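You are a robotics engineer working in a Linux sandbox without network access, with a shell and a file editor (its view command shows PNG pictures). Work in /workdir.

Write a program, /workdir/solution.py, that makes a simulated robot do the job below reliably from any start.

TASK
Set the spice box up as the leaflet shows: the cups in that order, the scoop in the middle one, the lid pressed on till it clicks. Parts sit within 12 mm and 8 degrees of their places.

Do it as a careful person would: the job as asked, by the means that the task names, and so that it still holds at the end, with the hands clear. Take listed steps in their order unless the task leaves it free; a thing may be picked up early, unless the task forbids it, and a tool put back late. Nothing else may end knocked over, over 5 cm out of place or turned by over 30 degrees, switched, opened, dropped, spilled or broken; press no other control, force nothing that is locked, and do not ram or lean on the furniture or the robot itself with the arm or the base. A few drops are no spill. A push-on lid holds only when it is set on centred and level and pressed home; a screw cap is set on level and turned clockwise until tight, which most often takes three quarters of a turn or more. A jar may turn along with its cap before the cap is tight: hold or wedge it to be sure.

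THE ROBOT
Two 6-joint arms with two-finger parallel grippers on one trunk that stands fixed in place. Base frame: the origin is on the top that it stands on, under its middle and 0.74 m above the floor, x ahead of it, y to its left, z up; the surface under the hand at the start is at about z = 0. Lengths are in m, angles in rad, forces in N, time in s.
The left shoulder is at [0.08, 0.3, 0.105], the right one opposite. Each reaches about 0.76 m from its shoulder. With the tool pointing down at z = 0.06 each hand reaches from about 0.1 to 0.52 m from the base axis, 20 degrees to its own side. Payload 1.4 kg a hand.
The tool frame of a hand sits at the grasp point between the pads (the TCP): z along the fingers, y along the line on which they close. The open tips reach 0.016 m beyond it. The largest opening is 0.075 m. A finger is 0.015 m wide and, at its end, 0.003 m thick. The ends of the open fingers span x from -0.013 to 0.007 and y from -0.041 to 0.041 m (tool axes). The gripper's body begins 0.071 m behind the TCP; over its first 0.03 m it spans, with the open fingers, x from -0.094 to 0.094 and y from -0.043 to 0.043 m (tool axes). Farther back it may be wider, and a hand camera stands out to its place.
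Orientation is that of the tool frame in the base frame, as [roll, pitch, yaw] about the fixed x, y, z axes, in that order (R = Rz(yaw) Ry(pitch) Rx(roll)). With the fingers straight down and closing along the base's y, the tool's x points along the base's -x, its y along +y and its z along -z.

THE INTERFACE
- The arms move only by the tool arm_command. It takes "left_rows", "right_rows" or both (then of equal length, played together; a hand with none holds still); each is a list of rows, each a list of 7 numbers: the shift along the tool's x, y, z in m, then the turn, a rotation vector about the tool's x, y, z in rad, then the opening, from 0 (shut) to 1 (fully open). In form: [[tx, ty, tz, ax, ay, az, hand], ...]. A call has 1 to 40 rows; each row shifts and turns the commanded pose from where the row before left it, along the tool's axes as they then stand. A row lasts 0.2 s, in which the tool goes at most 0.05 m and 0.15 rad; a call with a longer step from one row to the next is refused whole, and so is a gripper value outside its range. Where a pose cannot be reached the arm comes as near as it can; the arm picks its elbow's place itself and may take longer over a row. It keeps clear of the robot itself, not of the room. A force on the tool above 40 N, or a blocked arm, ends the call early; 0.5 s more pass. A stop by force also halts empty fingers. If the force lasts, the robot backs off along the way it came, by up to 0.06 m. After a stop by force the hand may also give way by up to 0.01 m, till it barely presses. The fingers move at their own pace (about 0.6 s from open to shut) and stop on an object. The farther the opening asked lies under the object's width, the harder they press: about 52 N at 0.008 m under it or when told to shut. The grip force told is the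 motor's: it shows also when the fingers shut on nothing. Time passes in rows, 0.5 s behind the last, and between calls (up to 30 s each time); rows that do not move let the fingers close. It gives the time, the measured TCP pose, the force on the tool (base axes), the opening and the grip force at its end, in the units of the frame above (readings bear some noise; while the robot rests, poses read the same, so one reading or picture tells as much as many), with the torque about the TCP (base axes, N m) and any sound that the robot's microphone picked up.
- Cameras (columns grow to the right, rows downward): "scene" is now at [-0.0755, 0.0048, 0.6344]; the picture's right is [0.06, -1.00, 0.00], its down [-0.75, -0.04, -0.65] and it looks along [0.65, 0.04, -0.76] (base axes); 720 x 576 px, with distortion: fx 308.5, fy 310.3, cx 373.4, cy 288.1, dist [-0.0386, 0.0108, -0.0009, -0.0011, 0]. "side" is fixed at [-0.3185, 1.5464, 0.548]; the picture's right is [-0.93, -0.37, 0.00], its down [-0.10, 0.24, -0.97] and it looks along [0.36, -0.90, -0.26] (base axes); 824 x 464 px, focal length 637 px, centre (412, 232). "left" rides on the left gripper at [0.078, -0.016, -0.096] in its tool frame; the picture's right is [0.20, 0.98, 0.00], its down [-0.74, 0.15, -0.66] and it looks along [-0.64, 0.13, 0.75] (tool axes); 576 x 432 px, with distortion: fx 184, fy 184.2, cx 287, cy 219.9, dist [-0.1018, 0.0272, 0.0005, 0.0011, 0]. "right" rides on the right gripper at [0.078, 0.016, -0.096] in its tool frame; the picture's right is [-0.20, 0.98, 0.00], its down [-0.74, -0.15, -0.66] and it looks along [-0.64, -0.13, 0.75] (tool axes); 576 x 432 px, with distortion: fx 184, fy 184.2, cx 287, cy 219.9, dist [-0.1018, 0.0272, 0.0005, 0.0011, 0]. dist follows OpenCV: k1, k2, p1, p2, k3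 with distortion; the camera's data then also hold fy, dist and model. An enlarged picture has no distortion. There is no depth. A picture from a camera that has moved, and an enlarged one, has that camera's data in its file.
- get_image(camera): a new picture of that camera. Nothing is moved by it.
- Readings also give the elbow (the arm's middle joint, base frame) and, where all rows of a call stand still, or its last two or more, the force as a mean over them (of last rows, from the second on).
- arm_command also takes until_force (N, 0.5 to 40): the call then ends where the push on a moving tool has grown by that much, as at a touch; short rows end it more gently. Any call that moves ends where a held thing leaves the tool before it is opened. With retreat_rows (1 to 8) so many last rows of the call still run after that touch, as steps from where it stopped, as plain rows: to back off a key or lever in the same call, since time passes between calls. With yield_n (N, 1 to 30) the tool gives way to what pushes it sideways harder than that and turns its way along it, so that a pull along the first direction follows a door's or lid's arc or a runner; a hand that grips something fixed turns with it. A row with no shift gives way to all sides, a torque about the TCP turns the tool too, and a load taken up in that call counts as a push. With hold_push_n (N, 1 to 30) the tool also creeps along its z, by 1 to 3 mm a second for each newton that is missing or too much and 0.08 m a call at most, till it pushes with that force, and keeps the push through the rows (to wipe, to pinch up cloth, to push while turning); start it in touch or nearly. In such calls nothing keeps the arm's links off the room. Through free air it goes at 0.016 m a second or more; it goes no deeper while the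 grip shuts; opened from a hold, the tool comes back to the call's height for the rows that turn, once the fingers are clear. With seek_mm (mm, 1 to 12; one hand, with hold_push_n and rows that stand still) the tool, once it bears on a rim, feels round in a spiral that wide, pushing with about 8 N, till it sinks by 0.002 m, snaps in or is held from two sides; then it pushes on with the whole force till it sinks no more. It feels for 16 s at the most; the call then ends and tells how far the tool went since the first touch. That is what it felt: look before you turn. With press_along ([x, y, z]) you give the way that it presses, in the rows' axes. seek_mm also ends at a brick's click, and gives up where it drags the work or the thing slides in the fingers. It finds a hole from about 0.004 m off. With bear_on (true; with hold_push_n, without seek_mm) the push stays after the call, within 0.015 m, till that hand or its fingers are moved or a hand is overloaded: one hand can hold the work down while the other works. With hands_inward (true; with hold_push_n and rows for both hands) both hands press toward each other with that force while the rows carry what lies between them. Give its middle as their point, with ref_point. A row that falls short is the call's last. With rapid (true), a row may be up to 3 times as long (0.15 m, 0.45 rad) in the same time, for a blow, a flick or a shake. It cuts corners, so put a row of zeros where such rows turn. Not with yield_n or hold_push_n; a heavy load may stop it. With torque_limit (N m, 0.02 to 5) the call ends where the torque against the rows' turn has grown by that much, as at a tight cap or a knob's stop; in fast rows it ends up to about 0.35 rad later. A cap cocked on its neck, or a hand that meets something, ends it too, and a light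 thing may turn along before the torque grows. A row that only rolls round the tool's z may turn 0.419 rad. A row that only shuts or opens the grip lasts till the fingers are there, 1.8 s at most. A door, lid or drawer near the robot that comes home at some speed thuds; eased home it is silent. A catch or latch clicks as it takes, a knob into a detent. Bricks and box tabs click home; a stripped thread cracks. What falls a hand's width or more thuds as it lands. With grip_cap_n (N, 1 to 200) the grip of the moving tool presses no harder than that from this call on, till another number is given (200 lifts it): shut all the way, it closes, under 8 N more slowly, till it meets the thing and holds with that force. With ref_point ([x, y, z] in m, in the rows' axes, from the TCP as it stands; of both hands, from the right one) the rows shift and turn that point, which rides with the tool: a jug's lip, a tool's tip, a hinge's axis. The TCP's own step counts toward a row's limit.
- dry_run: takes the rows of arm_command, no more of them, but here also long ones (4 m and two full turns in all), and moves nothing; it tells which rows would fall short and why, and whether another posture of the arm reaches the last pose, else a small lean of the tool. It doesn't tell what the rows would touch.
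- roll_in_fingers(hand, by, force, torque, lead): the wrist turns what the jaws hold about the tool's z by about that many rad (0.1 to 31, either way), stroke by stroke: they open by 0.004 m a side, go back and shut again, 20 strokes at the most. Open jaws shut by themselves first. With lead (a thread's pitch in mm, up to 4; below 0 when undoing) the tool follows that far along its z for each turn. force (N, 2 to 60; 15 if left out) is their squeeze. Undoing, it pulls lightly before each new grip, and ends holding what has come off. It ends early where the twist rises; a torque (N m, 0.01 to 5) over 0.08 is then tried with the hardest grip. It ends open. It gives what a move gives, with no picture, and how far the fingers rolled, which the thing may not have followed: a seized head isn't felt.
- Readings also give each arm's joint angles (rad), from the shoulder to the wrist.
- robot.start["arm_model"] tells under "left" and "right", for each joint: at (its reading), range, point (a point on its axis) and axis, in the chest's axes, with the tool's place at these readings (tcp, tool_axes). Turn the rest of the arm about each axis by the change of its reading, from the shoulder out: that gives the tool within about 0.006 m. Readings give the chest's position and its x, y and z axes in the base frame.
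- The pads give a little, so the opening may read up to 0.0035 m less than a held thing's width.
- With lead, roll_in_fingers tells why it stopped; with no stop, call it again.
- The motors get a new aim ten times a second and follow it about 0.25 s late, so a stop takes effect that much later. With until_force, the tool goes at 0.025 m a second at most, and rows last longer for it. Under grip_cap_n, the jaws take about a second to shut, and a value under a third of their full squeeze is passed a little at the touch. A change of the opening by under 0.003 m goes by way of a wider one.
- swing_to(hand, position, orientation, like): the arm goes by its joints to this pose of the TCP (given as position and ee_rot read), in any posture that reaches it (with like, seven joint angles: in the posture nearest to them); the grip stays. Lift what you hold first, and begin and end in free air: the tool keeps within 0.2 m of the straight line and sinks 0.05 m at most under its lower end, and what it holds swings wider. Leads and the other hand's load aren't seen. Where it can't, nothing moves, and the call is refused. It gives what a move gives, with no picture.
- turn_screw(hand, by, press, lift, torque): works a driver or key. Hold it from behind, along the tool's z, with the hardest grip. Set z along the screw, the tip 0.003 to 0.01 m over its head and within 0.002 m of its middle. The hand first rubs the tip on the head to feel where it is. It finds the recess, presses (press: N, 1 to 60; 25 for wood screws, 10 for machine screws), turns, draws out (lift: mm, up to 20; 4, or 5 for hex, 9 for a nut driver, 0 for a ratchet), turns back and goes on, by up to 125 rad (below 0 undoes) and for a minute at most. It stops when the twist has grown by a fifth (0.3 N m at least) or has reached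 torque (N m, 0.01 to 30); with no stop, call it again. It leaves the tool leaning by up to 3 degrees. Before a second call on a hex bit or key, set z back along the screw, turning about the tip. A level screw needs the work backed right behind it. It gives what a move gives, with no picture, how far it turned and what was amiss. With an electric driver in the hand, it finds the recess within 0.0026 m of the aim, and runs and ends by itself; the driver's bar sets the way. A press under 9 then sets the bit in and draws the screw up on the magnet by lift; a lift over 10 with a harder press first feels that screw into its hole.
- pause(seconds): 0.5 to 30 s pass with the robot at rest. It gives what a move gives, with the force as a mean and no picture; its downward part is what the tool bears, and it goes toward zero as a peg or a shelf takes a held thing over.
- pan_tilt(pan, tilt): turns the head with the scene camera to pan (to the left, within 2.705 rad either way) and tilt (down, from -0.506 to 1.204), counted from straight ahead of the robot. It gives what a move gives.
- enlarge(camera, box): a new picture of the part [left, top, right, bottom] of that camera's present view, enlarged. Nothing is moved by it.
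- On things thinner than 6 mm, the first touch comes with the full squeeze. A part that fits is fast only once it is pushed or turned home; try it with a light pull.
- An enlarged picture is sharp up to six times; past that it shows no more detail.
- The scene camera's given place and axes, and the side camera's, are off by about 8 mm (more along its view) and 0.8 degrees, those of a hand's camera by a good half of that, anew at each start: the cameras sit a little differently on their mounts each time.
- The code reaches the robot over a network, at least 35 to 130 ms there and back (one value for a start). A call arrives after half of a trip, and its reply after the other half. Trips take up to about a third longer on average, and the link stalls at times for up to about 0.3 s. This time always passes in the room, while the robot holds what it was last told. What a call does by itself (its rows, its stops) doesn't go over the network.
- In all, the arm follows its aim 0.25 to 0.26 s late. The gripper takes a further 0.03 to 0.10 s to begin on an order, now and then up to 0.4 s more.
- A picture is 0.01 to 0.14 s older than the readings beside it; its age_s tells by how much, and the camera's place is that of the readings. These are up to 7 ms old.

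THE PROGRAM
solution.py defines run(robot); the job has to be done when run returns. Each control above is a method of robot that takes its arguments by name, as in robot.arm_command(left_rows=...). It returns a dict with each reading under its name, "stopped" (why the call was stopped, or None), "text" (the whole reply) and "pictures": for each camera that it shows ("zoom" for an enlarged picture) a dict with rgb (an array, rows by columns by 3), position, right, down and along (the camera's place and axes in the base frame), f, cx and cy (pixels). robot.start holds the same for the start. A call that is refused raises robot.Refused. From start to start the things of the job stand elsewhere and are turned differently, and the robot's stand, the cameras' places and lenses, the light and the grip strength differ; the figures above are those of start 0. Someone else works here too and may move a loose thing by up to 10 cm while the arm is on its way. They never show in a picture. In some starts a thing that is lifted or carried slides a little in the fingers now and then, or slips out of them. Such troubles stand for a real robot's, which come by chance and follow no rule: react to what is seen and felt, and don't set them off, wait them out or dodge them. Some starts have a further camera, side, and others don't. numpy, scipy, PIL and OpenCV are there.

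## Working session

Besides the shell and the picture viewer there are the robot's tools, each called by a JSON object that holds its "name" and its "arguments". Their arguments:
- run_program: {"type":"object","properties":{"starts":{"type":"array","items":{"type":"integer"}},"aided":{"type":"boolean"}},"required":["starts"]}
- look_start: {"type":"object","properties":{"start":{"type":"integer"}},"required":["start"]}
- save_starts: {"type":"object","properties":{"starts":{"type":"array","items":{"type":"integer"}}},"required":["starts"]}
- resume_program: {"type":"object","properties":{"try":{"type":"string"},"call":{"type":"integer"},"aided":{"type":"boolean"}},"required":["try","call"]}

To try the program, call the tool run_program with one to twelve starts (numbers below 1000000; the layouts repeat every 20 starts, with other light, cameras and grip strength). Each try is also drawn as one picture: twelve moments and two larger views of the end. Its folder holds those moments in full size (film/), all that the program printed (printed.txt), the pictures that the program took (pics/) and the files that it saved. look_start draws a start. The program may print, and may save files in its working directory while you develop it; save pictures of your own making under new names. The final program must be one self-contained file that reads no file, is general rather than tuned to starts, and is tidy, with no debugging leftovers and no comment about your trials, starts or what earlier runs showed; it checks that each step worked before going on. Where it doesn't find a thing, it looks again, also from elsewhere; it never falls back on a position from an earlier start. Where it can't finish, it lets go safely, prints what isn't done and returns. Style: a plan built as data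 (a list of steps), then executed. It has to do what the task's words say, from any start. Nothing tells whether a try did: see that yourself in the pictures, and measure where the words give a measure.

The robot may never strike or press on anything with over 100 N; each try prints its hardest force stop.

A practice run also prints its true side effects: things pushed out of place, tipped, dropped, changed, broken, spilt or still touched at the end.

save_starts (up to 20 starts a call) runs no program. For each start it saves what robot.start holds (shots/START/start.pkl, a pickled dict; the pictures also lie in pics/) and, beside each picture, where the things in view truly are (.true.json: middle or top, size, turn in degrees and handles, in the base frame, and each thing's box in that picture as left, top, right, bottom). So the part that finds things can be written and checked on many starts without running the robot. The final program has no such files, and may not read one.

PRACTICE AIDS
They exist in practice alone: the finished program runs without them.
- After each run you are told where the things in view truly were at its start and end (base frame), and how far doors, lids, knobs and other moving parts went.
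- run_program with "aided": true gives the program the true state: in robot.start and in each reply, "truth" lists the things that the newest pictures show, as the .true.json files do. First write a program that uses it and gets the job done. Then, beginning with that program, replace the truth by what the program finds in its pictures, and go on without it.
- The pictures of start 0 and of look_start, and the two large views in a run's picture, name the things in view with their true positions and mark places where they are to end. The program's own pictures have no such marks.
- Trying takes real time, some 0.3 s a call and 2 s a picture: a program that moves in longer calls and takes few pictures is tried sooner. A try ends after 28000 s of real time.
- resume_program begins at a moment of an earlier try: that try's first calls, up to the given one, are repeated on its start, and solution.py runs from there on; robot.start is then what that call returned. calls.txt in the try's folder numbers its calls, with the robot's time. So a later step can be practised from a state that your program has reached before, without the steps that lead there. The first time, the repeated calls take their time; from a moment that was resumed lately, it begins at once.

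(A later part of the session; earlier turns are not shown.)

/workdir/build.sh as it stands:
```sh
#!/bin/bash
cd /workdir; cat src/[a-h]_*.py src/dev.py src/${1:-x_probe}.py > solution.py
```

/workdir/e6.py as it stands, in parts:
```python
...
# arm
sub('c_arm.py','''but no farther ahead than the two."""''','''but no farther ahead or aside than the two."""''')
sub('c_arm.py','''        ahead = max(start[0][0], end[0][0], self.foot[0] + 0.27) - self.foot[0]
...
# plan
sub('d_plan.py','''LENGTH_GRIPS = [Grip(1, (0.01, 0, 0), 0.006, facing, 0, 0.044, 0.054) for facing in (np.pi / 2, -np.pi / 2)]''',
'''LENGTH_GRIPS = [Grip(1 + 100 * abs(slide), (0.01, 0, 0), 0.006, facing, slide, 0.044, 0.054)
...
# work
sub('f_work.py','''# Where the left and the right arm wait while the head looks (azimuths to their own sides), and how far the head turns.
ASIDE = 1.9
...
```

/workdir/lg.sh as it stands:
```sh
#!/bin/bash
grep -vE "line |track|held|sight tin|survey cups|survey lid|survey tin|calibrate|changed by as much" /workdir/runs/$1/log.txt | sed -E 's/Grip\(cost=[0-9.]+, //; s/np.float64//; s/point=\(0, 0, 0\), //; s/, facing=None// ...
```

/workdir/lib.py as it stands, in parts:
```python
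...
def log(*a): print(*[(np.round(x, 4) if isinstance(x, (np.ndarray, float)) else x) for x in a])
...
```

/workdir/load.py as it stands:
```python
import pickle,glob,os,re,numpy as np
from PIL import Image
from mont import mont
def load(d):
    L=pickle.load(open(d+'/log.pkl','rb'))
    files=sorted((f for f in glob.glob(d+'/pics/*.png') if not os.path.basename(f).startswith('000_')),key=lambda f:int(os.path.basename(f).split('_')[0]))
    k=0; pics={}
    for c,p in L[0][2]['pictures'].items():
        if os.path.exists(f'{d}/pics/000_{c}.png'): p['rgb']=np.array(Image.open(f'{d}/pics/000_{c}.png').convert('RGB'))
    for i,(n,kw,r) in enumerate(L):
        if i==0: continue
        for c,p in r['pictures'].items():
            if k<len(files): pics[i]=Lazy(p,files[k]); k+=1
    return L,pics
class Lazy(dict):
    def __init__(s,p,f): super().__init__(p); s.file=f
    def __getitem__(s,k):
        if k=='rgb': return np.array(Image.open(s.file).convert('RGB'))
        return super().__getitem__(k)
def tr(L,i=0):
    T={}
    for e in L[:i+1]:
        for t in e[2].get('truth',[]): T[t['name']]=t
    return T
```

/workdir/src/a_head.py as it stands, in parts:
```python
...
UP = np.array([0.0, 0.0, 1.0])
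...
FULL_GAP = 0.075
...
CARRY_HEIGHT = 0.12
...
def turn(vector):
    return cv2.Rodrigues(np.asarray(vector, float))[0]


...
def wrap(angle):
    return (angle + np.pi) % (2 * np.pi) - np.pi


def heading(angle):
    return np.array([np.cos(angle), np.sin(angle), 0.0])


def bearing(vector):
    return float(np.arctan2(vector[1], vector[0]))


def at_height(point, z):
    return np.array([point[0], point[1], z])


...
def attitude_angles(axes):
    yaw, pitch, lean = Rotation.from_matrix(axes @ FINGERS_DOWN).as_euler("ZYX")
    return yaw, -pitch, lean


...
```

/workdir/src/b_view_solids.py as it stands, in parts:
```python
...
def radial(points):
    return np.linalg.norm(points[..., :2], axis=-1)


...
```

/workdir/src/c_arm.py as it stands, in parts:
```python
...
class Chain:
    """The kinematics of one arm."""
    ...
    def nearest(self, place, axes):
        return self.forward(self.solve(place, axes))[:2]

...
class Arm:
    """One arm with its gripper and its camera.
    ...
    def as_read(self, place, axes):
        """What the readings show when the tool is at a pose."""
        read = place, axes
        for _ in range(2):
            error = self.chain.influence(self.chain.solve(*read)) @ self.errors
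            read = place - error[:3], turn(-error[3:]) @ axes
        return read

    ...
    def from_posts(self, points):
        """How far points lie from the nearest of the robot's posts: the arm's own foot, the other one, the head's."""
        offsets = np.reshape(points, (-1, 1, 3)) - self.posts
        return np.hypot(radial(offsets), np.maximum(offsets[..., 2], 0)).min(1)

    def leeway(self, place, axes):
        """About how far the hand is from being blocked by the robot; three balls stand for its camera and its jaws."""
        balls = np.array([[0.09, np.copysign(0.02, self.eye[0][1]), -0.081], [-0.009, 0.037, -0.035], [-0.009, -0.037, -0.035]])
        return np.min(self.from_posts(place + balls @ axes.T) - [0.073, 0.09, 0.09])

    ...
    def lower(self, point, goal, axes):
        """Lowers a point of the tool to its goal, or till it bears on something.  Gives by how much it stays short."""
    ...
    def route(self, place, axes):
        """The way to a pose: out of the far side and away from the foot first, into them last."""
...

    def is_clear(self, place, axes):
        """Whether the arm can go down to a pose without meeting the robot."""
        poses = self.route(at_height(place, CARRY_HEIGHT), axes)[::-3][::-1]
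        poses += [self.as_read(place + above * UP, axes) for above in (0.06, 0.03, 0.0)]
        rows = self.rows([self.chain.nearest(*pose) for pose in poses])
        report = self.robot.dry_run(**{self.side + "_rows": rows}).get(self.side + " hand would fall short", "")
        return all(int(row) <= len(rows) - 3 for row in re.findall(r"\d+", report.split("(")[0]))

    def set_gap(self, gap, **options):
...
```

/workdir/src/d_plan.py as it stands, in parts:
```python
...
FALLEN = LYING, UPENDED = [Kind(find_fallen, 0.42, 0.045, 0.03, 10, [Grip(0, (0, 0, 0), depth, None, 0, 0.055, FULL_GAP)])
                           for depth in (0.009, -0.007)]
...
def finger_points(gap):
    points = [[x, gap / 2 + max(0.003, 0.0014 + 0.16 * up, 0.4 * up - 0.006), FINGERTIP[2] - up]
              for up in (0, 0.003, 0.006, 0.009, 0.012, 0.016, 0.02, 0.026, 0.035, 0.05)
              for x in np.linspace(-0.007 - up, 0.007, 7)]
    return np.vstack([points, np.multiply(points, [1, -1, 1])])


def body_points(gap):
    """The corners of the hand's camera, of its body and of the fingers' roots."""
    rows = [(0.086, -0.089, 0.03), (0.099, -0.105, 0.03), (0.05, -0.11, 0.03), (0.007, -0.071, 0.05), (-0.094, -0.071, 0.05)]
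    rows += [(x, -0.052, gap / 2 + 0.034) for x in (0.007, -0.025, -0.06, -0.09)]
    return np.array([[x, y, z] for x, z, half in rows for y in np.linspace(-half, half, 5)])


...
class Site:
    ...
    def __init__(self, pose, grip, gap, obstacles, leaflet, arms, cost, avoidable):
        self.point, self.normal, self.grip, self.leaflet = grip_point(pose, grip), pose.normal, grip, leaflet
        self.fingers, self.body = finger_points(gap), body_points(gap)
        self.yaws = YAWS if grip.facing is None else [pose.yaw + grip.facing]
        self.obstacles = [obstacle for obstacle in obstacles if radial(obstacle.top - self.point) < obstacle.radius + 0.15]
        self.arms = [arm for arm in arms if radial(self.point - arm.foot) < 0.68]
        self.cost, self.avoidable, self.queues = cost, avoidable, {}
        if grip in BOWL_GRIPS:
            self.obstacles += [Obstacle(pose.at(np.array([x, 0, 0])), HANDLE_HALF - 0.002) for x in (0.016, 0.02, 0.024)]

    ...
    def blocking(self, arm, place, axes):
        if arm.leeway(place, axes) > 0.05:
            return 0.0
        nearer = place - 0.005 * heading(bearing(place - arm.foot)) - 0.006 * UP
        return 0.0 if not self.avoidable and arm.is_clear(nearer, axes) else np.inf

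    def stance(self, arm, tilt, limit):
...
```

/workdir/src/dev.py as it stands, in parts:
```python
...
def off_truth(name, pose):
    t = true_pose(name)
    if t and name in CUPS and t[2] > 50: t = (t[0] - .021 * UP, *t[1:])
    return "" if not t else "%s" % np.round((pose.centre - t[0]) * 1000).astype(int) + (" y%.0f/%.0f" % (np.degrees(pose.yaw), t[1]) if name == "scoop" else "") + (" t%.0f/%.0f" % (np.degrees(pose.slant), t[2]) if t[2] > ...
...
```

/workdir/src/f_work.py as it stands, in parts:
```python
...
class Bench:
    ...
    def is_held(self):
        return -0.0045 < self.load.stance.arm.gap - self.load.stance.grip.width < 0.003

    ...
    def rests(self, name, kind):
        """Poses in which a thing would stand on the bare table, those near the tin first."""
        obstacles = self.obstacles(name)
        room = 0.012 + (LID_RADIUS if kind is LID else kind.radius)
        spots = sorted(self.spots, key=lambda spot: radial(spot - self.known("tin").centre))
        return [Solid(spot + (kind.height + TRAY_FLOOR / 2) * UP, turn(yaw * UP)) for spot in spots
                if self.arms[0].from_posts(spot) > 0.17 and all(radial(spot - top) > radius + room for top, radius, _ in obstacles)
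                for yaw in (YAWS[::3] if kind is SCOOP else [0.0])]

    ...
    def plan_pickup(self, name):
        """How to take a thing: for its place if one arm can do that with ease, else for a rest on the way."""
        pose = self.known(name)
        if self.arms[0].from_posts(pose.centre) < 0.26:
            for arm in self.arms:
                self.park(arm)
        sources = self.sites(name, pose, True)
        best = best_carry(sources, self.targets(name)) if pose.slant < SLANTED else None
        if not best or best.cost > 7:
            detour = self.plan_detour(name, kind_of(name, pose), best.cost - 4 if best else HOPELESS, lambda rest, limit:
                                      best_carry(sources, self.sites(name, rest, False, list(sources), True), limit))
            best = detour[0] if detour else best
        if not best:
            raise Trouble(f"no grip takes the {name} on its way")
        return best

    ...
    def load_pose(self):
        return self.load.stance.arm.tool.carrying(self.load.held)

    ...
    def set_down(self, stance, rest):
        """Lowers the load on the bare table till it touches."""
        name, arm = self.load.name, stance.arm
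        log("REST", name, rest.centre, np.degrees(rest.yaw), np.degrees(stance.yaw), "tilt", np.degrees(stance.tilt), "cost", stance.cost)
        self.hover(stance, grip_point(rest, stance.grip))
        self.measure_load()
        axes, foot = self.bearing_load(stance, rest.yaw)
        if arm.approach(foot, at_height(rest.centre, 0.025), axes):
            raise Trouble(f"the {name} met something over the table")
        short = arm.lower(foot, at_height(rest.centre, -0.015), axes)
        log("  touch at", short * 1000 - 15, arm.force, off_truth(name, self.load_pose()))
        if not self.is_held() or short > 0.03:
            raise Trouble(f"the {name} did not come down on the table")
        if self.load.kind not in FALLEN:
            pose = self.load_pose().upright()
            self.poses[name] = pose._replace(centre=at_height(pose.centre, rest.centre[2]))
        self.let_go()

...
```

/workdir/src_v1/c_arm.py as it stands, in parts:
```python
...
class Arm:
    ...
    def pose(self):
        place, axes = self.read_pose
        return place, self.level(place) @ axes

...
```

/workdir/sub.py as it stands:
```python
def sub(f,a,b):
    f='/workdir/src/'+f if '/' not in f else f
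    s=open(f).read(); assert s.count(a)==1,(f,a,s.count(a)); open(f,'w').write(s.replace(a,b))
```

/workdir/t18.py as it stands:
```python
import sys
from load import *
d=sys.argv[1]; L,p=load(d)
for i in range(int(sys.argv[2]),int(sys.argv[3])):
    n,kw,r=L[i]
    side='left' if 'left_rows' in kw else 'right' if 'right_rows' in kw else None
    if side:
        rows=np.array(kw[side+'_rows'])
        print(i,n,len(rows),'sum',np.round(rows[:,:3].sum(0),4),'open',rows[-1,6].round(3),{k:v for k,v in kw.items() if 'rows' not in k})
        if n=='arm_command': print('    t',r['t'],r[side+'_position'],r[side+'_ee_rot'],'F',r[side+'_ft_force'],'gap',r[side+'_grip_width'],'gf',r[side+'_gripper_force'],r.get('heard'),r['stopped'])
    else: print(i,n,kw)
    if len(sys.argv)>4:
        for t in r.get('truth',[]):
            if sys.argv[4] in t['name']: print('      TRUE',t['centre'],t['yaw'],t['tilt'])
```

```bash
cd /workdir; ./build.sh; cat t62.out; ./lg.sh 036_start27 230
```

```text
018_start8_198 ['coconut dull 0.88 off 4 t0', 'mustard lost t89']
018_start8_218 ['coconut dull 0.88 off 4 t0', 'mustard lost t89']
018_start8_236 ['coconut dull 0.88 off 4 t0', 'mustard lost t89']
024_start13_104 ['chilli lost t166']
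024_start13_78 ['chilli lost t166']
024_start13_91 ['chilli lost t166', 'cumin lost t0']
029_start28_15 ['coconut dull 0.75 off 13 t0']
029_start28_170 ['coconut dull 0.85 off 11 t0']
029_start28_277 ['coconut dull 0.68 off 11 t0']
029_start28_292 ['coconut dull 0.70 off 11 t0']
029_start28_308 ['coconut dull 0.72 off 11 t0', 'cumin lost t0']
029_start28_589 ['coconut dull 0.76 off 11 t0', 'cumin lost t0']
029_start28_604 ['coconut dull 0.84 off 16 t0']
029_start29_15 ['cumin lost t0']
030_start12_106 ['turmeric lost t0']
030_start12_182 ['mustard lost t0']
030_start12_75 ['turmeric lost t0']
030_start12_90 ['turmeric lost t0', 'mustard lost t0']
030_start14_248 ['coconut lost t89']
030_start14_263 ['coconut lost t89', 'cumin lost t0']
030_start1_135 ['chilli lost t180']
030_start1_149 ['chilli lost t180', 'coconut dull 0.62 off 439 t0']
030_start1_261 ['chilli lost t180']
030_start1_288 ['chilli lost t180', 'coconut lost t0']
030_start9_219 ['chilli lost t68', 'cumin lost t0']
030_start9_232 ['chilli lost t68', 'pink salt lost t0']
030_start9_62 ['turmeric lost t180', 'cumin lost t0']
030_start9_76 ['turmeric lost t180', 'pink salt lost t0', 'cumin lost t0']
031_start14_15 ['coconut lost t89']
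032_start1_20 ['chilli lost t180']
032_start1_92 ['chilli lost t89']
033_start13_15 ['chilli lost t166']
033_start13_160 ['chilli lost t89', 'cumin lost t0']
033_start13_173 ['chilli lost t89']
034_start27_15 ['cardamom dull 0.79 off 28 t0']
034_start60_15 ['turmeric dull 0.78 off 9 t0']
[29 370s] SURVEY chil [-2 23  0] coco [-2 21  0] seated ['turmeric', 'chilli', 'coconut', 'mustard'] spots 26
[1087 370s] TAKE pink salt left cost 5.9 tilt -22 yaw 50 depth=0.012, slide=0.004
[1093 612s]   sight pink salt 0.938 [ 1.96 -3.21 -1.72] [ 1.17 -0.36] z 42.3 true [-10  16   0]
[1095 615s]   sight pink salt 0.979 [0.76 1.17 0.04] [0.57 0.45] z 43.9 true [-9 20  2]
[1097 617s]   sight pink salt 1.0 [-0.05 -0.04 -0.14] [-0.39 -0.09] z 43.8 true [-9 20  2]
[1099 620s]   down pink salt short 0.95 [-0.65  0.14  0.95]
[1102 624s] REST pink salt [0.23 0.17 0.04] 0.0 -110.0 tilt -22.0 cost 0.541
[1108 641s]   touch at -22.08 [-0.9  1.3  0.3] [-10  -1 -22]
[1108 641s] TROUBLE the pink salt did not come down on the table
[1126 655s] SURVEY chil [-2 23  0] coco [-5 23  0] seated ['turmeric', 'chilli', 'coconut', 'mustard'] spots 28
[1128 655s] TAKE pink salt left cost 0.1 tilt 20 yaw -30 depth=0.012, slide=0.004
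[1131 673s]   sight pink salt 1.0 [ 3.27  0.49 -0.62] [-0.02 -0.48] z 43.4 true [-4 19  1]
[1133 676s]   sight pink salt 0.885 [-0.18 -0.66  0.4 ] [0.18 0.05] z 44.1 true [-5 18  2]
[1135 679s]   down pink salt short -0.041 [ 0.78  0.17 -0.04]
[1138 684s] DELIVER pink salt cost 0.0 yaw -20
[1148 696s]   lowered pink salt short 0.84 [0.6 0.4 0.6] true [-59  -3  -3] tilt 1
[1152 700s]   SEATED pink salt [ 0.68 -1.2   0.  ] true [-59  -3  -4] tilt 0
[1155 713s] END tilt 0 chil [56  3 -4] tilt 0 coco [ 30 -48  -4] tilt 0 tilt 0 tilt 0 tilt 0 tilt 0 scoo [ -76 -404  -26] tilt 0 yaw 93 tilt 0
```

```bash
cd /workdir; cat > t64.py <<'E'
from lib import *
L,p=load('runs/036_start27')
last=None
ch=Chain(L[0][2]['arm_model']['left'],np.array(L[0][2]['chest position']))
out=[]
for i,(n,kw,r) in enumerate(L):
    if 'left_position' in r and n!='dry_run': last=r
    if n=='dry_run':
        side='left' if 'left_rows' in kw else 'right'
        P=np.array(last[side+'_position']); A=Rotation.from_euler('xyz',last[side+'_ee_rot']).as_matrix()
        for row in kw[side+'_rows']: P=P+A@row[:3]; A=A@turn(row[3:6])
        foot=ch.foot*[1,1 if side=='left' else -1,1]; y,t,l=attitude_angles(A)
        out.append((i,side[0],round(1000*radial(P-foot)),round(1000*P[2]),round(np.degrees(t)),round(np.degrees(wrap(y-bearing(P-foot)))),len(kw[side+'_rows']),r.get(side+' hand would fall short','OK')[:28]))
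for o in out[:30]: print(o)
print([o for o in out if o[-1]=='OK'])
from collections import Counter; print(Counter(o[1] for o in out))
E
python t64.py; python t18.py runs/036_start27 1100 1110 pink | cut -c1-200
```

```text
(30, 'l', 94, 42, 20, 31, 14, 'row 13, 14 (row 13: the arm ')
(31, 'l', 94, 42, 20, 21, 14, 'row 14 (row 14: the arm woul')
(32, 'l', 94, 42, 20, 41, 14, 'row 13, 14 (row 13: the arm ')
(33, 'l', 94, 42, 20, -50, 14, 'row 12, 13, 14 (row 12: the ')
(34, 'l', 94, 42, 20, 51, 14, 'row 12, 13, 14 (row 12: the ')
(35, 'l', 94, 42, 20, -40, 14, 'row 13, 14 (row 13: the arm ')
(36, 'l', 94, 42, 20, -61, 14, 'row 11, 12, 13, 14 (row 11: ')
(37, 'l', 90, 41, 20, 32, 14, 'row 13, 14 (row 13: the arm ')
(38, 'l', 90, 41, 20, 21, 14, 'row 13, 14 (row 13: the arm ')
(39, 'l', 91, 41, 20, 42, 14, 'row 12, 13, 14 (row 12: the ')
(40, 'l', 91, 41, 20, -42, 14, 'row 13, 14 (row 13: the arm ')
(41, 'l', 92, 41, 20, -52, 14, 'row 12, 13, 14 (row 12: the ')
(42, 'l', 87, 40, 20, 22, 14, 'row 13, 14 (row 13: the arm ')
(43, 'l', 87, 40, 20, 33, 14, 'row 13, 14 (row 13: the arm ')
(44, 'l', 88, 40, 20, -43, 14, 'row 12, 13, 14 (row 12: the ')
(45, 'l', 92, 42, 20, 31, 14, 'row 13, 14 (row 13: the arm ')
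(46, 'l', 92, 42, 20, 21, 14, 'row 14 (row 14: the arm woul')
(47, 'l', 92, 42, 20, 42, 14, 'row 13, 14 (row 13: the arm ')
(48, 'l', 95, 42, 14, 30, 14, 'row 14 (row 14: the arm woul')
(49, 'l', 95, 42, 14, 40, 14, 'row 13, 14 (row 13: the arm ')
(50, 'l', 95, 42, 14, -50, 14, 'row 12, 13, 14 (row 12: the ')
(51, 'l', 95, 42, 14, 50, 14, 'row 12, 13, 14 (row 12: the ')
(52, 'l', 95, 42, 14, 20, 14, 'row 14 (row 14: the arm woul')
(53, 'l', 95, 42, 14, -60, 14, 'row 11, 12, 13, 14 (row 11: ')
(54, 'l', 95, 42, 14, 60, 14, 'row 11, 12, 13, 14 (row 11: ')
(55, 'l', 92, 41, 14, 31, 14, 'row 14 (row 14: the arm woul')
(56, 'l', 92, 41, 14, 42, 14, 'row 12, 13, 14 (row 12: the ')
(57, 'l', 92, 41, 14, 21, 14, 'row 14 (row 14: the arm woul')
(58, 'l', 93, 41, 14, -51, 14, 'row 12, 13, 14 (row 12: the ')
(59, 'l', 93, 41, 14, 52, 14, 'row 12, 13, 14 (row 12: the ')
[(263, 'l', 105, 39, -22, 10, 14, 'OK'), (270, 'l', 101, 41, -22, 10, 14, 'OK'), (291, 'l', 103, 40, -22, 10, 14, 'OK'), (294, 'l', 101, 38, -30, -54, 15, 'OK'), (302, 'l', 100, 39, -30, -55, 14, 'OK'), (1127, 'l', 216, 43, 17, 8, 18, 'OK'), (1128, 'l', 217, 44, 11, 8, 18, 'OK')]
Counter({'l': 1018, 'r': 42})
1100 arm_command 1 sum [0. 0. 0.] open 0.0 {'grip_cap_n': 10}
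    t 621.8 [0.1589, 0.3451, 0.0489] [3.11, -0.44, -2.246] F [1.8, 1.8, 2.0] gap 0.0552 gf 13.5 None None
      TRUE [0.152, 0.344, 0.021] 13.0 0
1101 enlarge {'camera': 'left', 'box': [211, 133, 364, 248]}
      TRUE [0.152, 0.344, 0.021] 13.0 0
1102 arm_command 8 sum [ 0.0271  0.0008 -0.0683] open 0.0 {}
    t 624.2 [0.1597, 0.3479, 0.1209] [-3.128, -0.283, -2.253] F [-0.2, -1.1, -2.5] gap 0.0552 gf 13.1 None None
      TRUE [0.156, 0.35, 0.094] 13.0 9
1103 arm_command 31 sum [-0.174  -0.2342 -0.0551] open 0.0 {}
    t 632.3 [0.2379, 0.1495, 0.1223] [-3.096, -0.405, 1.223] F [0.0, -1.0, -0.6] gap 0.0553 gf 11.6 None None
      TRUE [0.233, 0.151, 0.096] -146.0 2
1104 enlarge {'camera': 'left', 'box': [211, 134, 364, 249]}
      TRUE [0.233, 0.151, 0.096] -146.0 2
1105 arm_command 9 sum [-0.0209  0.0022  0.0487] open 0.0 {}
    t 635.0 [0.2389, 0.1512, 0.0686] [-3.117, -0.435, 1.208] F [-0.3, 0.0, -1.0] gap 0.0553 gf 11.8 None None
      TRUE [0.236, 0.155, 0.043] -147.0 1
1106 arm_command 7 sum [-0.0179 -0.0002  0.035 ] open 0.0 {'until_force': 12}
    t 637.8 [0.2407, 0.1586, 0.0385] [-3.121, -0.497, 1.195] F [-0.2, -1.8, 8.3] gap 0.0545 gf 8.1 None None
      TRUE [0.238, 0.164, 0.021] -148.0 0
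1107 arm_command 5 sum [-0.0116 -0.      0.0047] open 0.0 {'until_force': 12}
    t 639.5 [0.2398, 0.1563, 0.0328] [-3.121, -0.475, 1.21] F [-0.7, 2.8, 5.2] gap 0.0544 gf 7.3 None None
      TRUE [0.238, 0.164, 0.021] -148.0 0
1108 arm_command 4 sum [-0.0069 -0.0001  0.0009] open 0.0 {'until_force': 12}
    t 640.8 [0.2336, 0.1433, 0.0225] [-3.115, -0.389, 1.234] F [-0.9, 1.3, 0.3] gap 0.0447 gf 0.1 None stopped in row 3 (left hand): the held thing left the tool; the commanded pose is now the measure
      TRUE [0.236, 0.163, 0.021] -147.0 0
1109 arm_command 1 sum [0. 0. 0.] open 0.676 {}
    t 641.8 [0.2341, 0.1431, 0.0223] [-3.119, -0.388, 1.235] F [-1.0, 1.6, 0.1] gap 0.0507 gf 0.1 None None
      TRUE [0.236, 0.165, 0.021] -143.0 0
```

```bash
cd /workdir; cat >> t64.py <<'E'
print()
for o in out:
    if o[1]=='l' and -20<o[4]<12 and 5<o[5]<45 and o[0]<300: print(o, L[o[0]][2].get('left hand would fall short','')[-150:])
print([o for o in out if o[1]=='r'][:5])
E
python t64.py | tail -42 | cut -c1-250; grep -h -B0 "touch at" runs/0[23]*/log.txt | cut -c1-100
```

```text
(127, 'l', 95, 42, 0, 30, 14, 'row 14 (row 14: the arm woul') row 14 (row 14: the arm would meet the robot's body; short by 0.031 m and 0.0 rad; no clear posture reaches the last pose from here)
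(128, 'l', 95, 42, 0, 40, 14, 'row 14 (row 14: the arm woul') row 14 (row 14: the arm would meet the robot's body; short by 0.031 m and 0.0 rad; no clear posture reaches the last pose from here)
(131, 'l', 95, 42, 0, 20, 14, 'row 14 (row 14: the arm woul') row 14 (row 14: the arm would meet the robot's body; short by 0.031 m and 0.0 rad; no clear posture reaches the last pose from here)
(136, 'l', 92, 42, 0, 32, 14, 'row 14 (row 14: the arm woul') row 14 (row 14: the arm would meet the robot's body; short by 0.031 m and 0.0 rad; no clear posture reaches the last pose from here)
(137, 'l', 92, 42, 0, 42, 14, 'row 12, 13, 14 (row 12: the ') row 12, 13, 14 (row 12: the arm would meet the robot's body; short by 0.014 m and 0.0 rad; no clear posture reaches the last pose from here)
(139, 'l', 91, 42, 0, 21, 14, 'row 14 (row 14: the arm woul') row 14 (row 14: the arm would meet the robot's body; short by 0.031 m and 0.0 rad; no clear posture reaches the last pose from here)
(143, 'l', 97, 42, 0, 30, 14, 'row 14 (row 14: the arm woul') row 14 (row 14: the arm would meet the robot's body; short by 0.031 m and 0.0 rad; no clear posture reaches the last pose from here)
(144, 'l', 97, 42, 0, 40, 14, 'row 14 (row 14: the arm woul') row 14 (row 14: the arm would meet the robot's body; short by 0.031 m and 0.0 rad; no clear posture reaches the last pose from here)
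(147, 'l', 97, 42, 0, 20, 14, 'row 14 (row 14: the arm woul') row 14 (row 14: the arm would meet the robot's body; short by 0.031 m and 0.0 rad; no clear posture reaches the last pose from here)
(151, 'l', 101, 41, -8, 29, 14, 'row 14 (row 14: the arm woul') row 14 (row 14: the arm would meet the robot's body; short by 0.031 m and 0.0 rad; no clear posture reaches the last pose from here)
(152, 'l', 100, 41, -8, 38, 14, 'row 14 (row 14: the arm woul') row 14 (row 14: the arm would meet the robot's body; short by 0.032 m and 0.0 rad; no clear posture reaches the last pose from here)
(154, 'l', 101, 41, -8, 19, 14, 'row 14 (row 14: the arm woul')  0.029 m and 0.0 rad; no clear posture reaches the last pose from here; it does with the tool turned by [0.244, 0.07, -0.017] rad about the base axes)
(159, 'l', 101, 41, -8, 10, 14, 'row 14 (row 14: the arm woul') y 0.021 m and 0.0 rad; no clear posture reaches the last pose from here; it does with the tool turned by [-0.209, 0.175, 0.0] rad about the base axes)
(164, 'l', 97, 42, -8, 30, 14, 'row 14 (row 14: the arm woul') row 14 (row 14: the arm would meet the robot's body; short by 0.031 m and 0.0 rad; no clear posture reaches the last pose from here)
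(165, 'l', 97, 42, -8, 40, 14, 'row 14 (row 14: the arm woul') row 14 (row 14: the arm would meet the robot's body; short by 0.032 m and 0.0 rad; no clear posture reaches the last pose from here)
(166, 'l', 97, 42, -8, 20, 14, 'row 14 (row 14: the arm woul') row 14 (row 14: the arm would meet the robot's body; short by 0.031 m and 0.0 rad; no clear posture reaches the last pose from here)
(171, 'l', 97, 42, -8, 10, 14, 'row 14 (row 14: the arm woul') y 0.022 m and 0.0 rad; no clear posture reaches the last pose from here; it does with the tool turned by [-0.209, 0.175, 0.0] rad about the base axes)
(175, 'l', 94, 42, -8, 31, 14, 'row 14 (row 14: the arm woul') row 14 (row 14: the arm would meet the robot's body; short by 0.031 m and 0.0 rad; no clear posture reaches the last pose from here)
(176, 'l', 94, 42, -8, 41, 14, 'row 12, 14 (row 12: the arm ') row 12, 14 (row 12: the arm would meet the robot's body; short by 0.015 m and 0.0 rad; no clear posture reaches the last pose from here)
(177, 'l', 94, 42, -8, 21, 14, 'row 14 (row 14: the arm woul') row 14 (row 14: the arm would meet the robot's body; short by 0.031 m and 0.0 rad; no clear posture reaches the last pose from here)
(182, 'l', 93, 42, -8, 11, 14, 'row 14 (row 14: the arm woul') row 14 (row 14: the arm would meet the robot's body; short by 0.029 m and 0.0 rad; no clear posture reaches the last pose from here)
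(185, 'l', 99, 42, -8, 29, 14, 'row 14 (row 14: the arm woul') row 14 (row 14: the arm would meet the robot's body; short by 0.031 m and 0.0 rad; no clear posture reaches the last pose from here)
(186, 'l', 98, 42, -8, 39, 14, 'row 14 (row 14: the arm woul') row 14 (row 14: the arm would meet the robot's body; short by 0.032 m and 0.0 rad; no clear posture reaches the last pose from here)
(188, 'l', 99, 42, -8, 20, 14, 'row 14 (row 14: the arm woul') y 0.03 m and 0.0 rad; no clear posture reaches the last pose from here; it does with the tool turned by [0.506, 0.14, -0.052] rad about the base axes)
(192, 'l', 99, 42, -8, 10, 14, 'row 14 (row 14: the arm woul') y 0.022 m and 0.0 rad; no clear posture reaches the last pose from here; it does with the tool turned by [-0.209, 0.175, 0.0] rad about the base axes)
(196, 'l', 102, 40, -15, 28, 14, 'row 14 (row 14: the arm woul') row 14 (row 14: the arm would meet the robot's body; short by 0.031 m and 0.0 rad; no clear posture reaches the last pose from here)
(197, 'l', 101, 40, -15, 38, 14, 'row 13, 14 (row 13: the arm ') row 13, 14 (row 13: the arm would meet the robot's body; short by 0.004 m and 0.0 rad; no clear posture reaches the last pose from here)
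(198, 'l', 103, 40, -15, 19, 14, 'row 14 (row 14: the arm woul') row 14 (row 14: the arm would meet the robot's body; short by 0.027 m and 0.0 rad; another posture of the arm reaches the last pose)
(201, 'l', 103, 40, -15, 10, 14, 'row 14 (row 14: the arm woul') .005 m and 0.0 rad; no clear posture reaches the last pose from here; it does with the tool turned by [-0.262, -0.017, 0.052] rad about the base axes)
(213, 'l', 99, 41, -15, 29, 14, 'row 14 (row 14: the arm woul') row 14 (row 14: the arm would meet the robot's body; short by 0.031 m and 0.0 rad; no clear posture reaches the last pose from here)
(214, 'l', 98, 41, -15, 39, 14, 'row 13, 14 (row 13: the arm ') row 13, 14 (row 13: the arm would meet the robot's body; short by 0.004 m and 0.0 rad; no clear posture reaches the last pose from here)
(215, 'l', 99, 41, -15, 20, 14, 'row 14 (row 14: the arm woul') row 14 (row 14: the arm would meet the robot's body; short by 0.03 m and 0.0 rad; no clear posture reaches the last pose from here)
(217, 'l', 99, 41, -15, 10, 14, 'row 14 (row 14: the arm woul') .009 m and 0.0 rad; no clear posture reaches the last pose from here; it does with the tool turned by [-0.262, -0.017, 0.052] rad about the base axes)
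(229, 'l', 95, 42, -15, 30, 14, 'row 14 (row 14: the arm woul') row 14 (row 14: the arm would meet the robot's body; short by 0.031 m and 0.0 rad; no clear posture reaches the last pose from here)
(230, 'l', 95, 42, -15, 20, 14, 'row 14 (row 14: the arm woul') row 14 (row 14: the arm would meet the robot's body; short by 0.03 m and 0.0 rad; no clear posture reaches the last pose from here)
(231, 'l', 95, 42, -15, 40, 14, 'row 14 (row 14: the arm woul') row 14 (row 14: the arm would meet the robot's body; short by 0.032 m and 0.0 rad; no clear posture reaches the last pose from here)
(234, 'l', 95, 42, -15, 10, 14, 'row 14 (row 14: the arm woul') 0.027 m and 0.0 rad; no clear posture reaches the last pose from here; it does with the tool turned by [0.262, 0.017, -0.052] rad about the base axes)
(244, 'l', 100, 41, -15, 29, 14, 'row 14 (row 14: the arm woul') row 14 (row 14: the arm would meet the robot's body; short by 0.031 m and 0.0 rad; no clear posture reaches the last pose from here)
(245, 'l', 100, 41, -15, 38, 14, 'row 13, 14 (row 13: the arm ') row 13, 14 (row 13: the arm would meet the robot's body; short by 0.004 m and 0.0 rad; no clear posture reaches the last pose from here)
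(246, 'l', 101, 41, -15, 19, 14, 'row 14 (row 14: the arm woul') y 0.03 m and 0.0 rad; no clear posture reaches the last pose from here; it does with the tool turned by [0.244, 0.07, -0.052] rad about the base axes)
(248, 'l', 101, 41, -15, 10, 14, 'row 14 (row 14: the arm woul') .006 m and 0.0 rad; no clear posture reaches the last pose from here; it does with the tool turned by [-0.262, -0.017, 0.052] rad about the base axes)
[(970, 'r', 655, 42, 50, -3, 32, 'row 29, 30, 31, 32 (row 29: '), (971, 'r', 655, 42, 50, 7, 32, 'row 30, 31, 32 (row 30: the '), (972, 'r', 655, 42, 50, -13, 32, 'row 29, 30, 31, 32 (row 29: '), (973, 'r', 656, 42, 50, 18, 32, 'row 31, 32 (row 31: t
[471 631s]   touch at 4.409 [1.6 1.2 0.4] [-9 15  2] y30/29 t0/2
--
[239 534s]   touch at 8.426 [-1.9 -5.4 -0.5] [17  2  4] y-0/-1
--
[222 452s]   touch at -8.407 [-2.   1.  -0.7] [  8  -6 -12]
--
[761 1270s]   touch at 0.741 [-0.2 -0.8 -0.5] [ 8 -6 -4] y-60/-60 t1/2
--
[399 621s]   touch at -0.302 [-0.8 -1.6  0.5] [ -8 -13  -1] y-150/-150 t49/49
--
[44 89s]   touch at -13.182 [ 0.4 -1.8  6.8] [  1   5 -13]
--
[271 546s]   touch at -1.82 [-2.3 -2.3 -0.5] [ 3  0 -7] y-150/-159
--
[321 542s]   touch at -14.158 [-0.4  0.5  5.5] [  7  -6 -14]
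--
[434 760s]   touch at -1.029 [-0.5 -1.2  2.2] [10 -7 -4] y-0/4 t2/14
--
[221 407s]   touch at 3.535 [ 0.9 -0.5  0.4] [-2 -1  3]
--
[291 571s]   touch at -1.815 [ 0.2 -0.5  1. ] [-1  2 -2] y-60/-55 t0/5
--
[1083 487s]   touch at -2.037 [-0.3 -0.2  1.5] [-2 -4 -2]
--
[1283 837s]   touch at 0.036 [-2.6 -3.1  0.2] [ 0 -1  0] y-0/-2 t0/2
--
[227 432s]   touch at -13.489 [-1.2  2.3  9.5] [ -4  -7 -13]
--
[292 569s]   touch at -4.328 [-0.9 -2.2  1.1] [-1 -4 -4] y-120/-127
--
[621 598s]   touch at -0.525 [-1.3 -2.6 -0.4] [ -4 -10  -1] y-90/-90
--
[321 565s]   touch at -2.675 [-1.   1.9  0. ] [ 6  1 -3] y-180/-180 t0/2
--
[44 103s]   touch at 2.317 [0.3 0.2 0.6] [ 2  9 -2]
--
[155 341s]   touch at -9.652 [-2.3  2.5  8. ] [  6   9 -14]
--
[379 619s]   touch at -3.195 [0.  1.4 3.2] [-8 -1 -2] y-30/-26 t0/11
--
[219 431s]   touch at -12.091 [-1.2  1.7  8.4] [  0   2 -12]
--
[292 577s]   touch at -0.747 [-1.4 -1.7  1.5] [-2  2 -1] y-60/-61 t0/4
--
[339 401s]   touch at 18.118 [-1.8  0.7 -0.2] [-11  -3   5] t3/144
--
[386 611s]   touch at -18.794 [-0.9 -1.7  9.4] [-16  17 -10] t107/180
--
[482 764s]   touch at -22.121 [-0.3 -0.2  4.4] [ -7   6 -13] t108/180
--
[129 225s]   touch at -2.647 [ 0.5 -0.2  9.2] [  4 -19  -8] t106/122
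--
[117 578s]   touch at -17.104 [-2.  -0.8  8.1] [ -2 -12 -31] t32/6
--
[86 282s]   touch at -5.285 [-0.7  0.6  3.8] [-11  14  -3] t108/89
--
[125 366s]   touch at -12.763 [-1.6  0.1  6.4] [-12   5  -4] t33/179
--
[217 557s]   touch at -9.738 [-0.7  0.7  4.3] [-8 13 -8] t101/88
--
[71 295s]   touch at -8.107 [-0.1  0.  11. ] [ 0  2 -5] t110/89
--
[133 422s]   touch at -0.635 [1.8 0.  8.7] [-8  5 -5] t62/76
--
[231 563s]   touch at 7.925 [ 0.5 -0.3  3.2] [0 5 1] t36/61
--
[432 537s]   touch at 0.217 [-0.9 -1.9  1.3] [-14  10   0] y-120/-120 t1/2
--
[44 105s]   touch at -1.87 [-1.5  0.   8.5] [12 -2 -6]
--
[249 534s]   touch at 6.508 [-2.4 -4.  -0.7] [8 7 2] y30/29 t1/12
--
[550 353s]   touch at -15.087 [-1.8  1.7  5.2] [ 11  -1 -15]
--
[727 683s]   touch at -1.882 [-1.8 -2.1 -0.4] [14  0 -2] y-0/-2 t1/10
--
[222 451s]   touch at 0.511 [-1.3  3.  -0.7] [ 4 -6  0]
--
[286 606s]   touch at -2.373 [-2.7 -2.2  3.3] [ 7 -3 -2] y-90/-95
--
[1108 641s]   touch at -22.08 [-0.9  1.3  0.3] [-10  -1 -22]
```

```bash
cd /workdir; cat > t65.py <<'E'
from lib import *
import glob
class F: pass
for d in sorted(glob.glob('runs/02[289]_*')+glob.glob('runs/03[46]_*')):
    L=pickle.load(open(d+'/log.pkl','rb'))
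    if sum(e[0]=='dry_run' for e in L)<15: continue
    f=F(); f.start=load(d)[0][0][2]
    if f.start['pictures']['left']['rgb'] is None:
        for s in ('left','right'): f.start['pictures'][s]['rgb']=np.zeros((432,576,3))
    A={s:Arm(f,s) for s in ('left','right')}
    ok=[];no=[]
    for i,(n,kw,r) in enumerate(L):
        if 'left_position' in r and n!='dry_run': last=r
        if n=='dry_run':
            side='left' if 'left_rows' in kw else 'right'
            P=np.array(last[side+'_position']); R=Rotation.from_euler('xyz',last[side+'_ee_rot']).as_matrix()
            for row in kw[side+'_rows']: P=P+R@row[:3]; R=R@turn(row[3:6])
            rep=r.get(side+' hand would fall short','')
            good=all(int(x)<=len(kw[side+'_rows'])-3 for x in re.findall(r"\d+",rep.split('(')[0]))
            (ok if good else no).append(1000*A[side].leeway(P,R))
    print(d[5:],'ok',len(ok),np.percentile(ok or [0],[0,10,50]).round(),'no',len(no),np.percentile(no or [0],[10,25,50,75,90,100]).round())
E
python t65.py
```

```text
022_start1 ok 121 [ 5. 14. 35.] no 25 [-44. -40. -33. -21.  -8.  -1.]
022_start18 ok 59 [ 6. 16. 42.] no 42 [-9. -4.  2. 17. 18. 21.]
022_start7 ok 12 [-5. -2. 23.] no 277 [-28. -26. -22. -17. -11.  -4.]
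028_start12 ok 35 [47. 48. 53.] no 0 [0. 0. 0. 0. 0. 0.]
028_start15 ok 19 [25. 59. 65.] no 0 [0. 0. 0. 0. 0. 0.]
028_start16 ok 58 [-7. -3. 26.] no 905 [-41. -35. -25. -19. -11.  32.]
028_start17 ok 20 [45. 47. 84.] no 0 [0. 0. 0. 0. 0. 0.]
028_start19 ok 25 [ 9. 16. 34.] no 0 [0. 0. 0. 0. 0. 0.]
028_start20 ok 30 [22. 22. 52.] no 0 [0. 0. 0. 0. 0. 0.]
028_start3 ok 11 [ 5.  5. 10.] no 91 [-22. -12.  -9.  -6.  -2.  13.]
029_start22 ok 34 [ 0.  6. 73.] no 33 [-14. -13.  -7.  -5.  -1.   1.]
029_start24 ok 29 [-6. 17. 38.] no 14 [-11.  -8.  -6.  -3.  -2.  -1.]
029_start25 ok 46 [-6. -1. 11.] no 293 [-28. -22. -19. -15.  -9.   1.]
029_start26 ok 46 [ 5. 21. 40.] no 10 [-9. -8. -5. -3. -0.  1.]
029_start28 ok 25 [-16. -14.   1.] no 0 [0. 0. 0. 0. 0. 0.]
029_start29 ok 90 [26. 29. 37.] no 0 [0. 0. 0. 0. 0. 0.]
029_start37 ok 28 [15. 22. 58.] no 2 [0. 1. 1. 1. 1. 1.]
034_start21 ok 160 [-4. 31. 41.] no 25 [-34. -32. -27. -20. -12.  -3.]
034_start23 ok 13 [1. 1. 7.] no 187 [-26. -14. -11.  -7.  -2.   4.]
034_start27 ok 19 [-7. -1.  5.] no 428 [-41. -29. -24. -17.  -9.   2.]
034_start30 ok 15 [12. 15. 22.] no 0 [0. 0. 0. 0. 0. 0.]
034_start33 ok 50 [-35.  14.  63.] no 0 [0. 0. 0. 0. 0. 0.]
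034_start36 ok 67 [-3.  7. 15.] no 367 [-19. -14.  -9.  -5.  -0.   8.]
034_start38 ok 20 [14. 19. 31.] no 1 [24. 24. 24. 24. 24. 24.]
034_start39 ok 18 [31. 32. 40.] no 0 [0. 0. 0. 0. 0. 0.]
036_start27 ok 7 [4. 4. 6.] no 1053 [-39. -34. -30. -22. -10.  19.]
```

```bash
cd /workdir; cat > /tmp/e.py <<'E'
import sys; sys.path.insert(0,'/workdir')
from sub import sub
sub('c_arm.py','''        return np.hypot(radial(offsets), np.maximum(offsets[..., 2], 0)).min(1)
''','''        return (np.hypot(radial(offsets), np.maximum(offsets[..., 2], 0)) - [0.04, 0.045, 0.02]).min(1)
''')
sub('c_arm.py','- [0.073, 0.09, 0.09])','- [0.033, 0.05, 0.05])')
sub('f_work.py','from_posts(spot) > 0.17','from_posts(spot) > 0.13')
sub('f_work.py','from_posts(pose.centre) < 0.26','from_posts(pose.centre) < 0.22')
sub('c_arm.py','''    def is_clear(self, place, axes):
        """Whether the arm can go down to a pose without meeting the robot."""
        poses = self.route(at_height(place, CARRY_HEIGHT), axes)[::-3][::-1]
        poses += [self.as_read(place + above * UP, axes) for above in (0.06, 0.03, 0.0)]
        rows = self.rows([self.chain.nearest(*pose) for pose in poses])
        report = self.robot.dry_run(**{self.side + "_rows": rows}).get(self.side + " hand would fall short", "")
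        return all(int(row) <= len(rows) - 3 for row in re.findall(r"\\d+", report.split("(")[0]))
''','''    def blocked(self, places, axes, gap):
        """At which of the places, taken in turn from above, the hand would meet the robot."""
        poses = self.route(at_height(places[0], CARRY_HEIGHT), axes)[::-3][::-1]
        poses += [self.as_read(place, axes) for place in places]
        rows = [[*row[:6], gap / FULL_GAP] for row in self.rows([self.chain.nearest(*pose) for pose in poses])]
        report = self.robot.dry_run(**{self.side + "_rows": rows}).get(self.side + " hand would fall short", "")
        short = [int(row) for row in re.findall(r"\\d+", report.split("(")[0])]
        return [row + 1 in short for row in range(len(rows))][-len(places):]
''')
sub('d_plan.py','''        if arm.leeway(place, axes) > 0.05:
            return 0.0
        nearer = place - 0.005 * heading(bearing(place - arm.foot)) - 0.006 * UP
        return 0.0 if not self.avoidable and arm.is_clear(nearer, axes) else np.inf
''','''        """What it costs that the robot's body leaves no room for the hand, or none to spare."""
        leeway = arm.leeway(*arm.as_read(place, axes))
        if leeway > 0.04:
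            return 0.0
        if self.avoidable or leeway < -0.012:
            return np.inf
        nearer = place - 0.006 * heading(bearing(place - arm.foot)) - 0.006 * UP
        blocked = arm.blocked([place + 0.06 * UP, place + 0.03 * UP, place, nearer, nearer + 0.035 * UP], axes, self.gap)
        return np.inf if any(blocked[:3]) else 8.0 * any(blocked)
''')
sub('d_plan.py','''        self.fingers, self.body = finger_points(gap), body_points(gap)
''','''        self.gap, self.fingers, self.body = gap, finger_points(gap), body_points(gap)
''')
sub('f_work.py','''        short = arm.lower(foot, at_height(rest.centre, -0.015), axes)
        log("  touch at", short * 1000 - 15, arm.force, off_truth(name, self.load_pose()))
        if not self.is_held() or short > 0.03:
''','''        doubt = 0.015 if self.load.kind in FALLEN else 0.005
        short = arm.lower(foot, at_height(rest.centre, -doubt), axes) - doubt
        log("  touch at", short * 1000, arm.force, off_truth(name, self.load_pose()))
        if not self.is_held() or short > 0.015:
''')
E
python /tmp/e.py; ./build.sh; python -c "import solution"; rm -f log.txt
```

```text
(no output)
```

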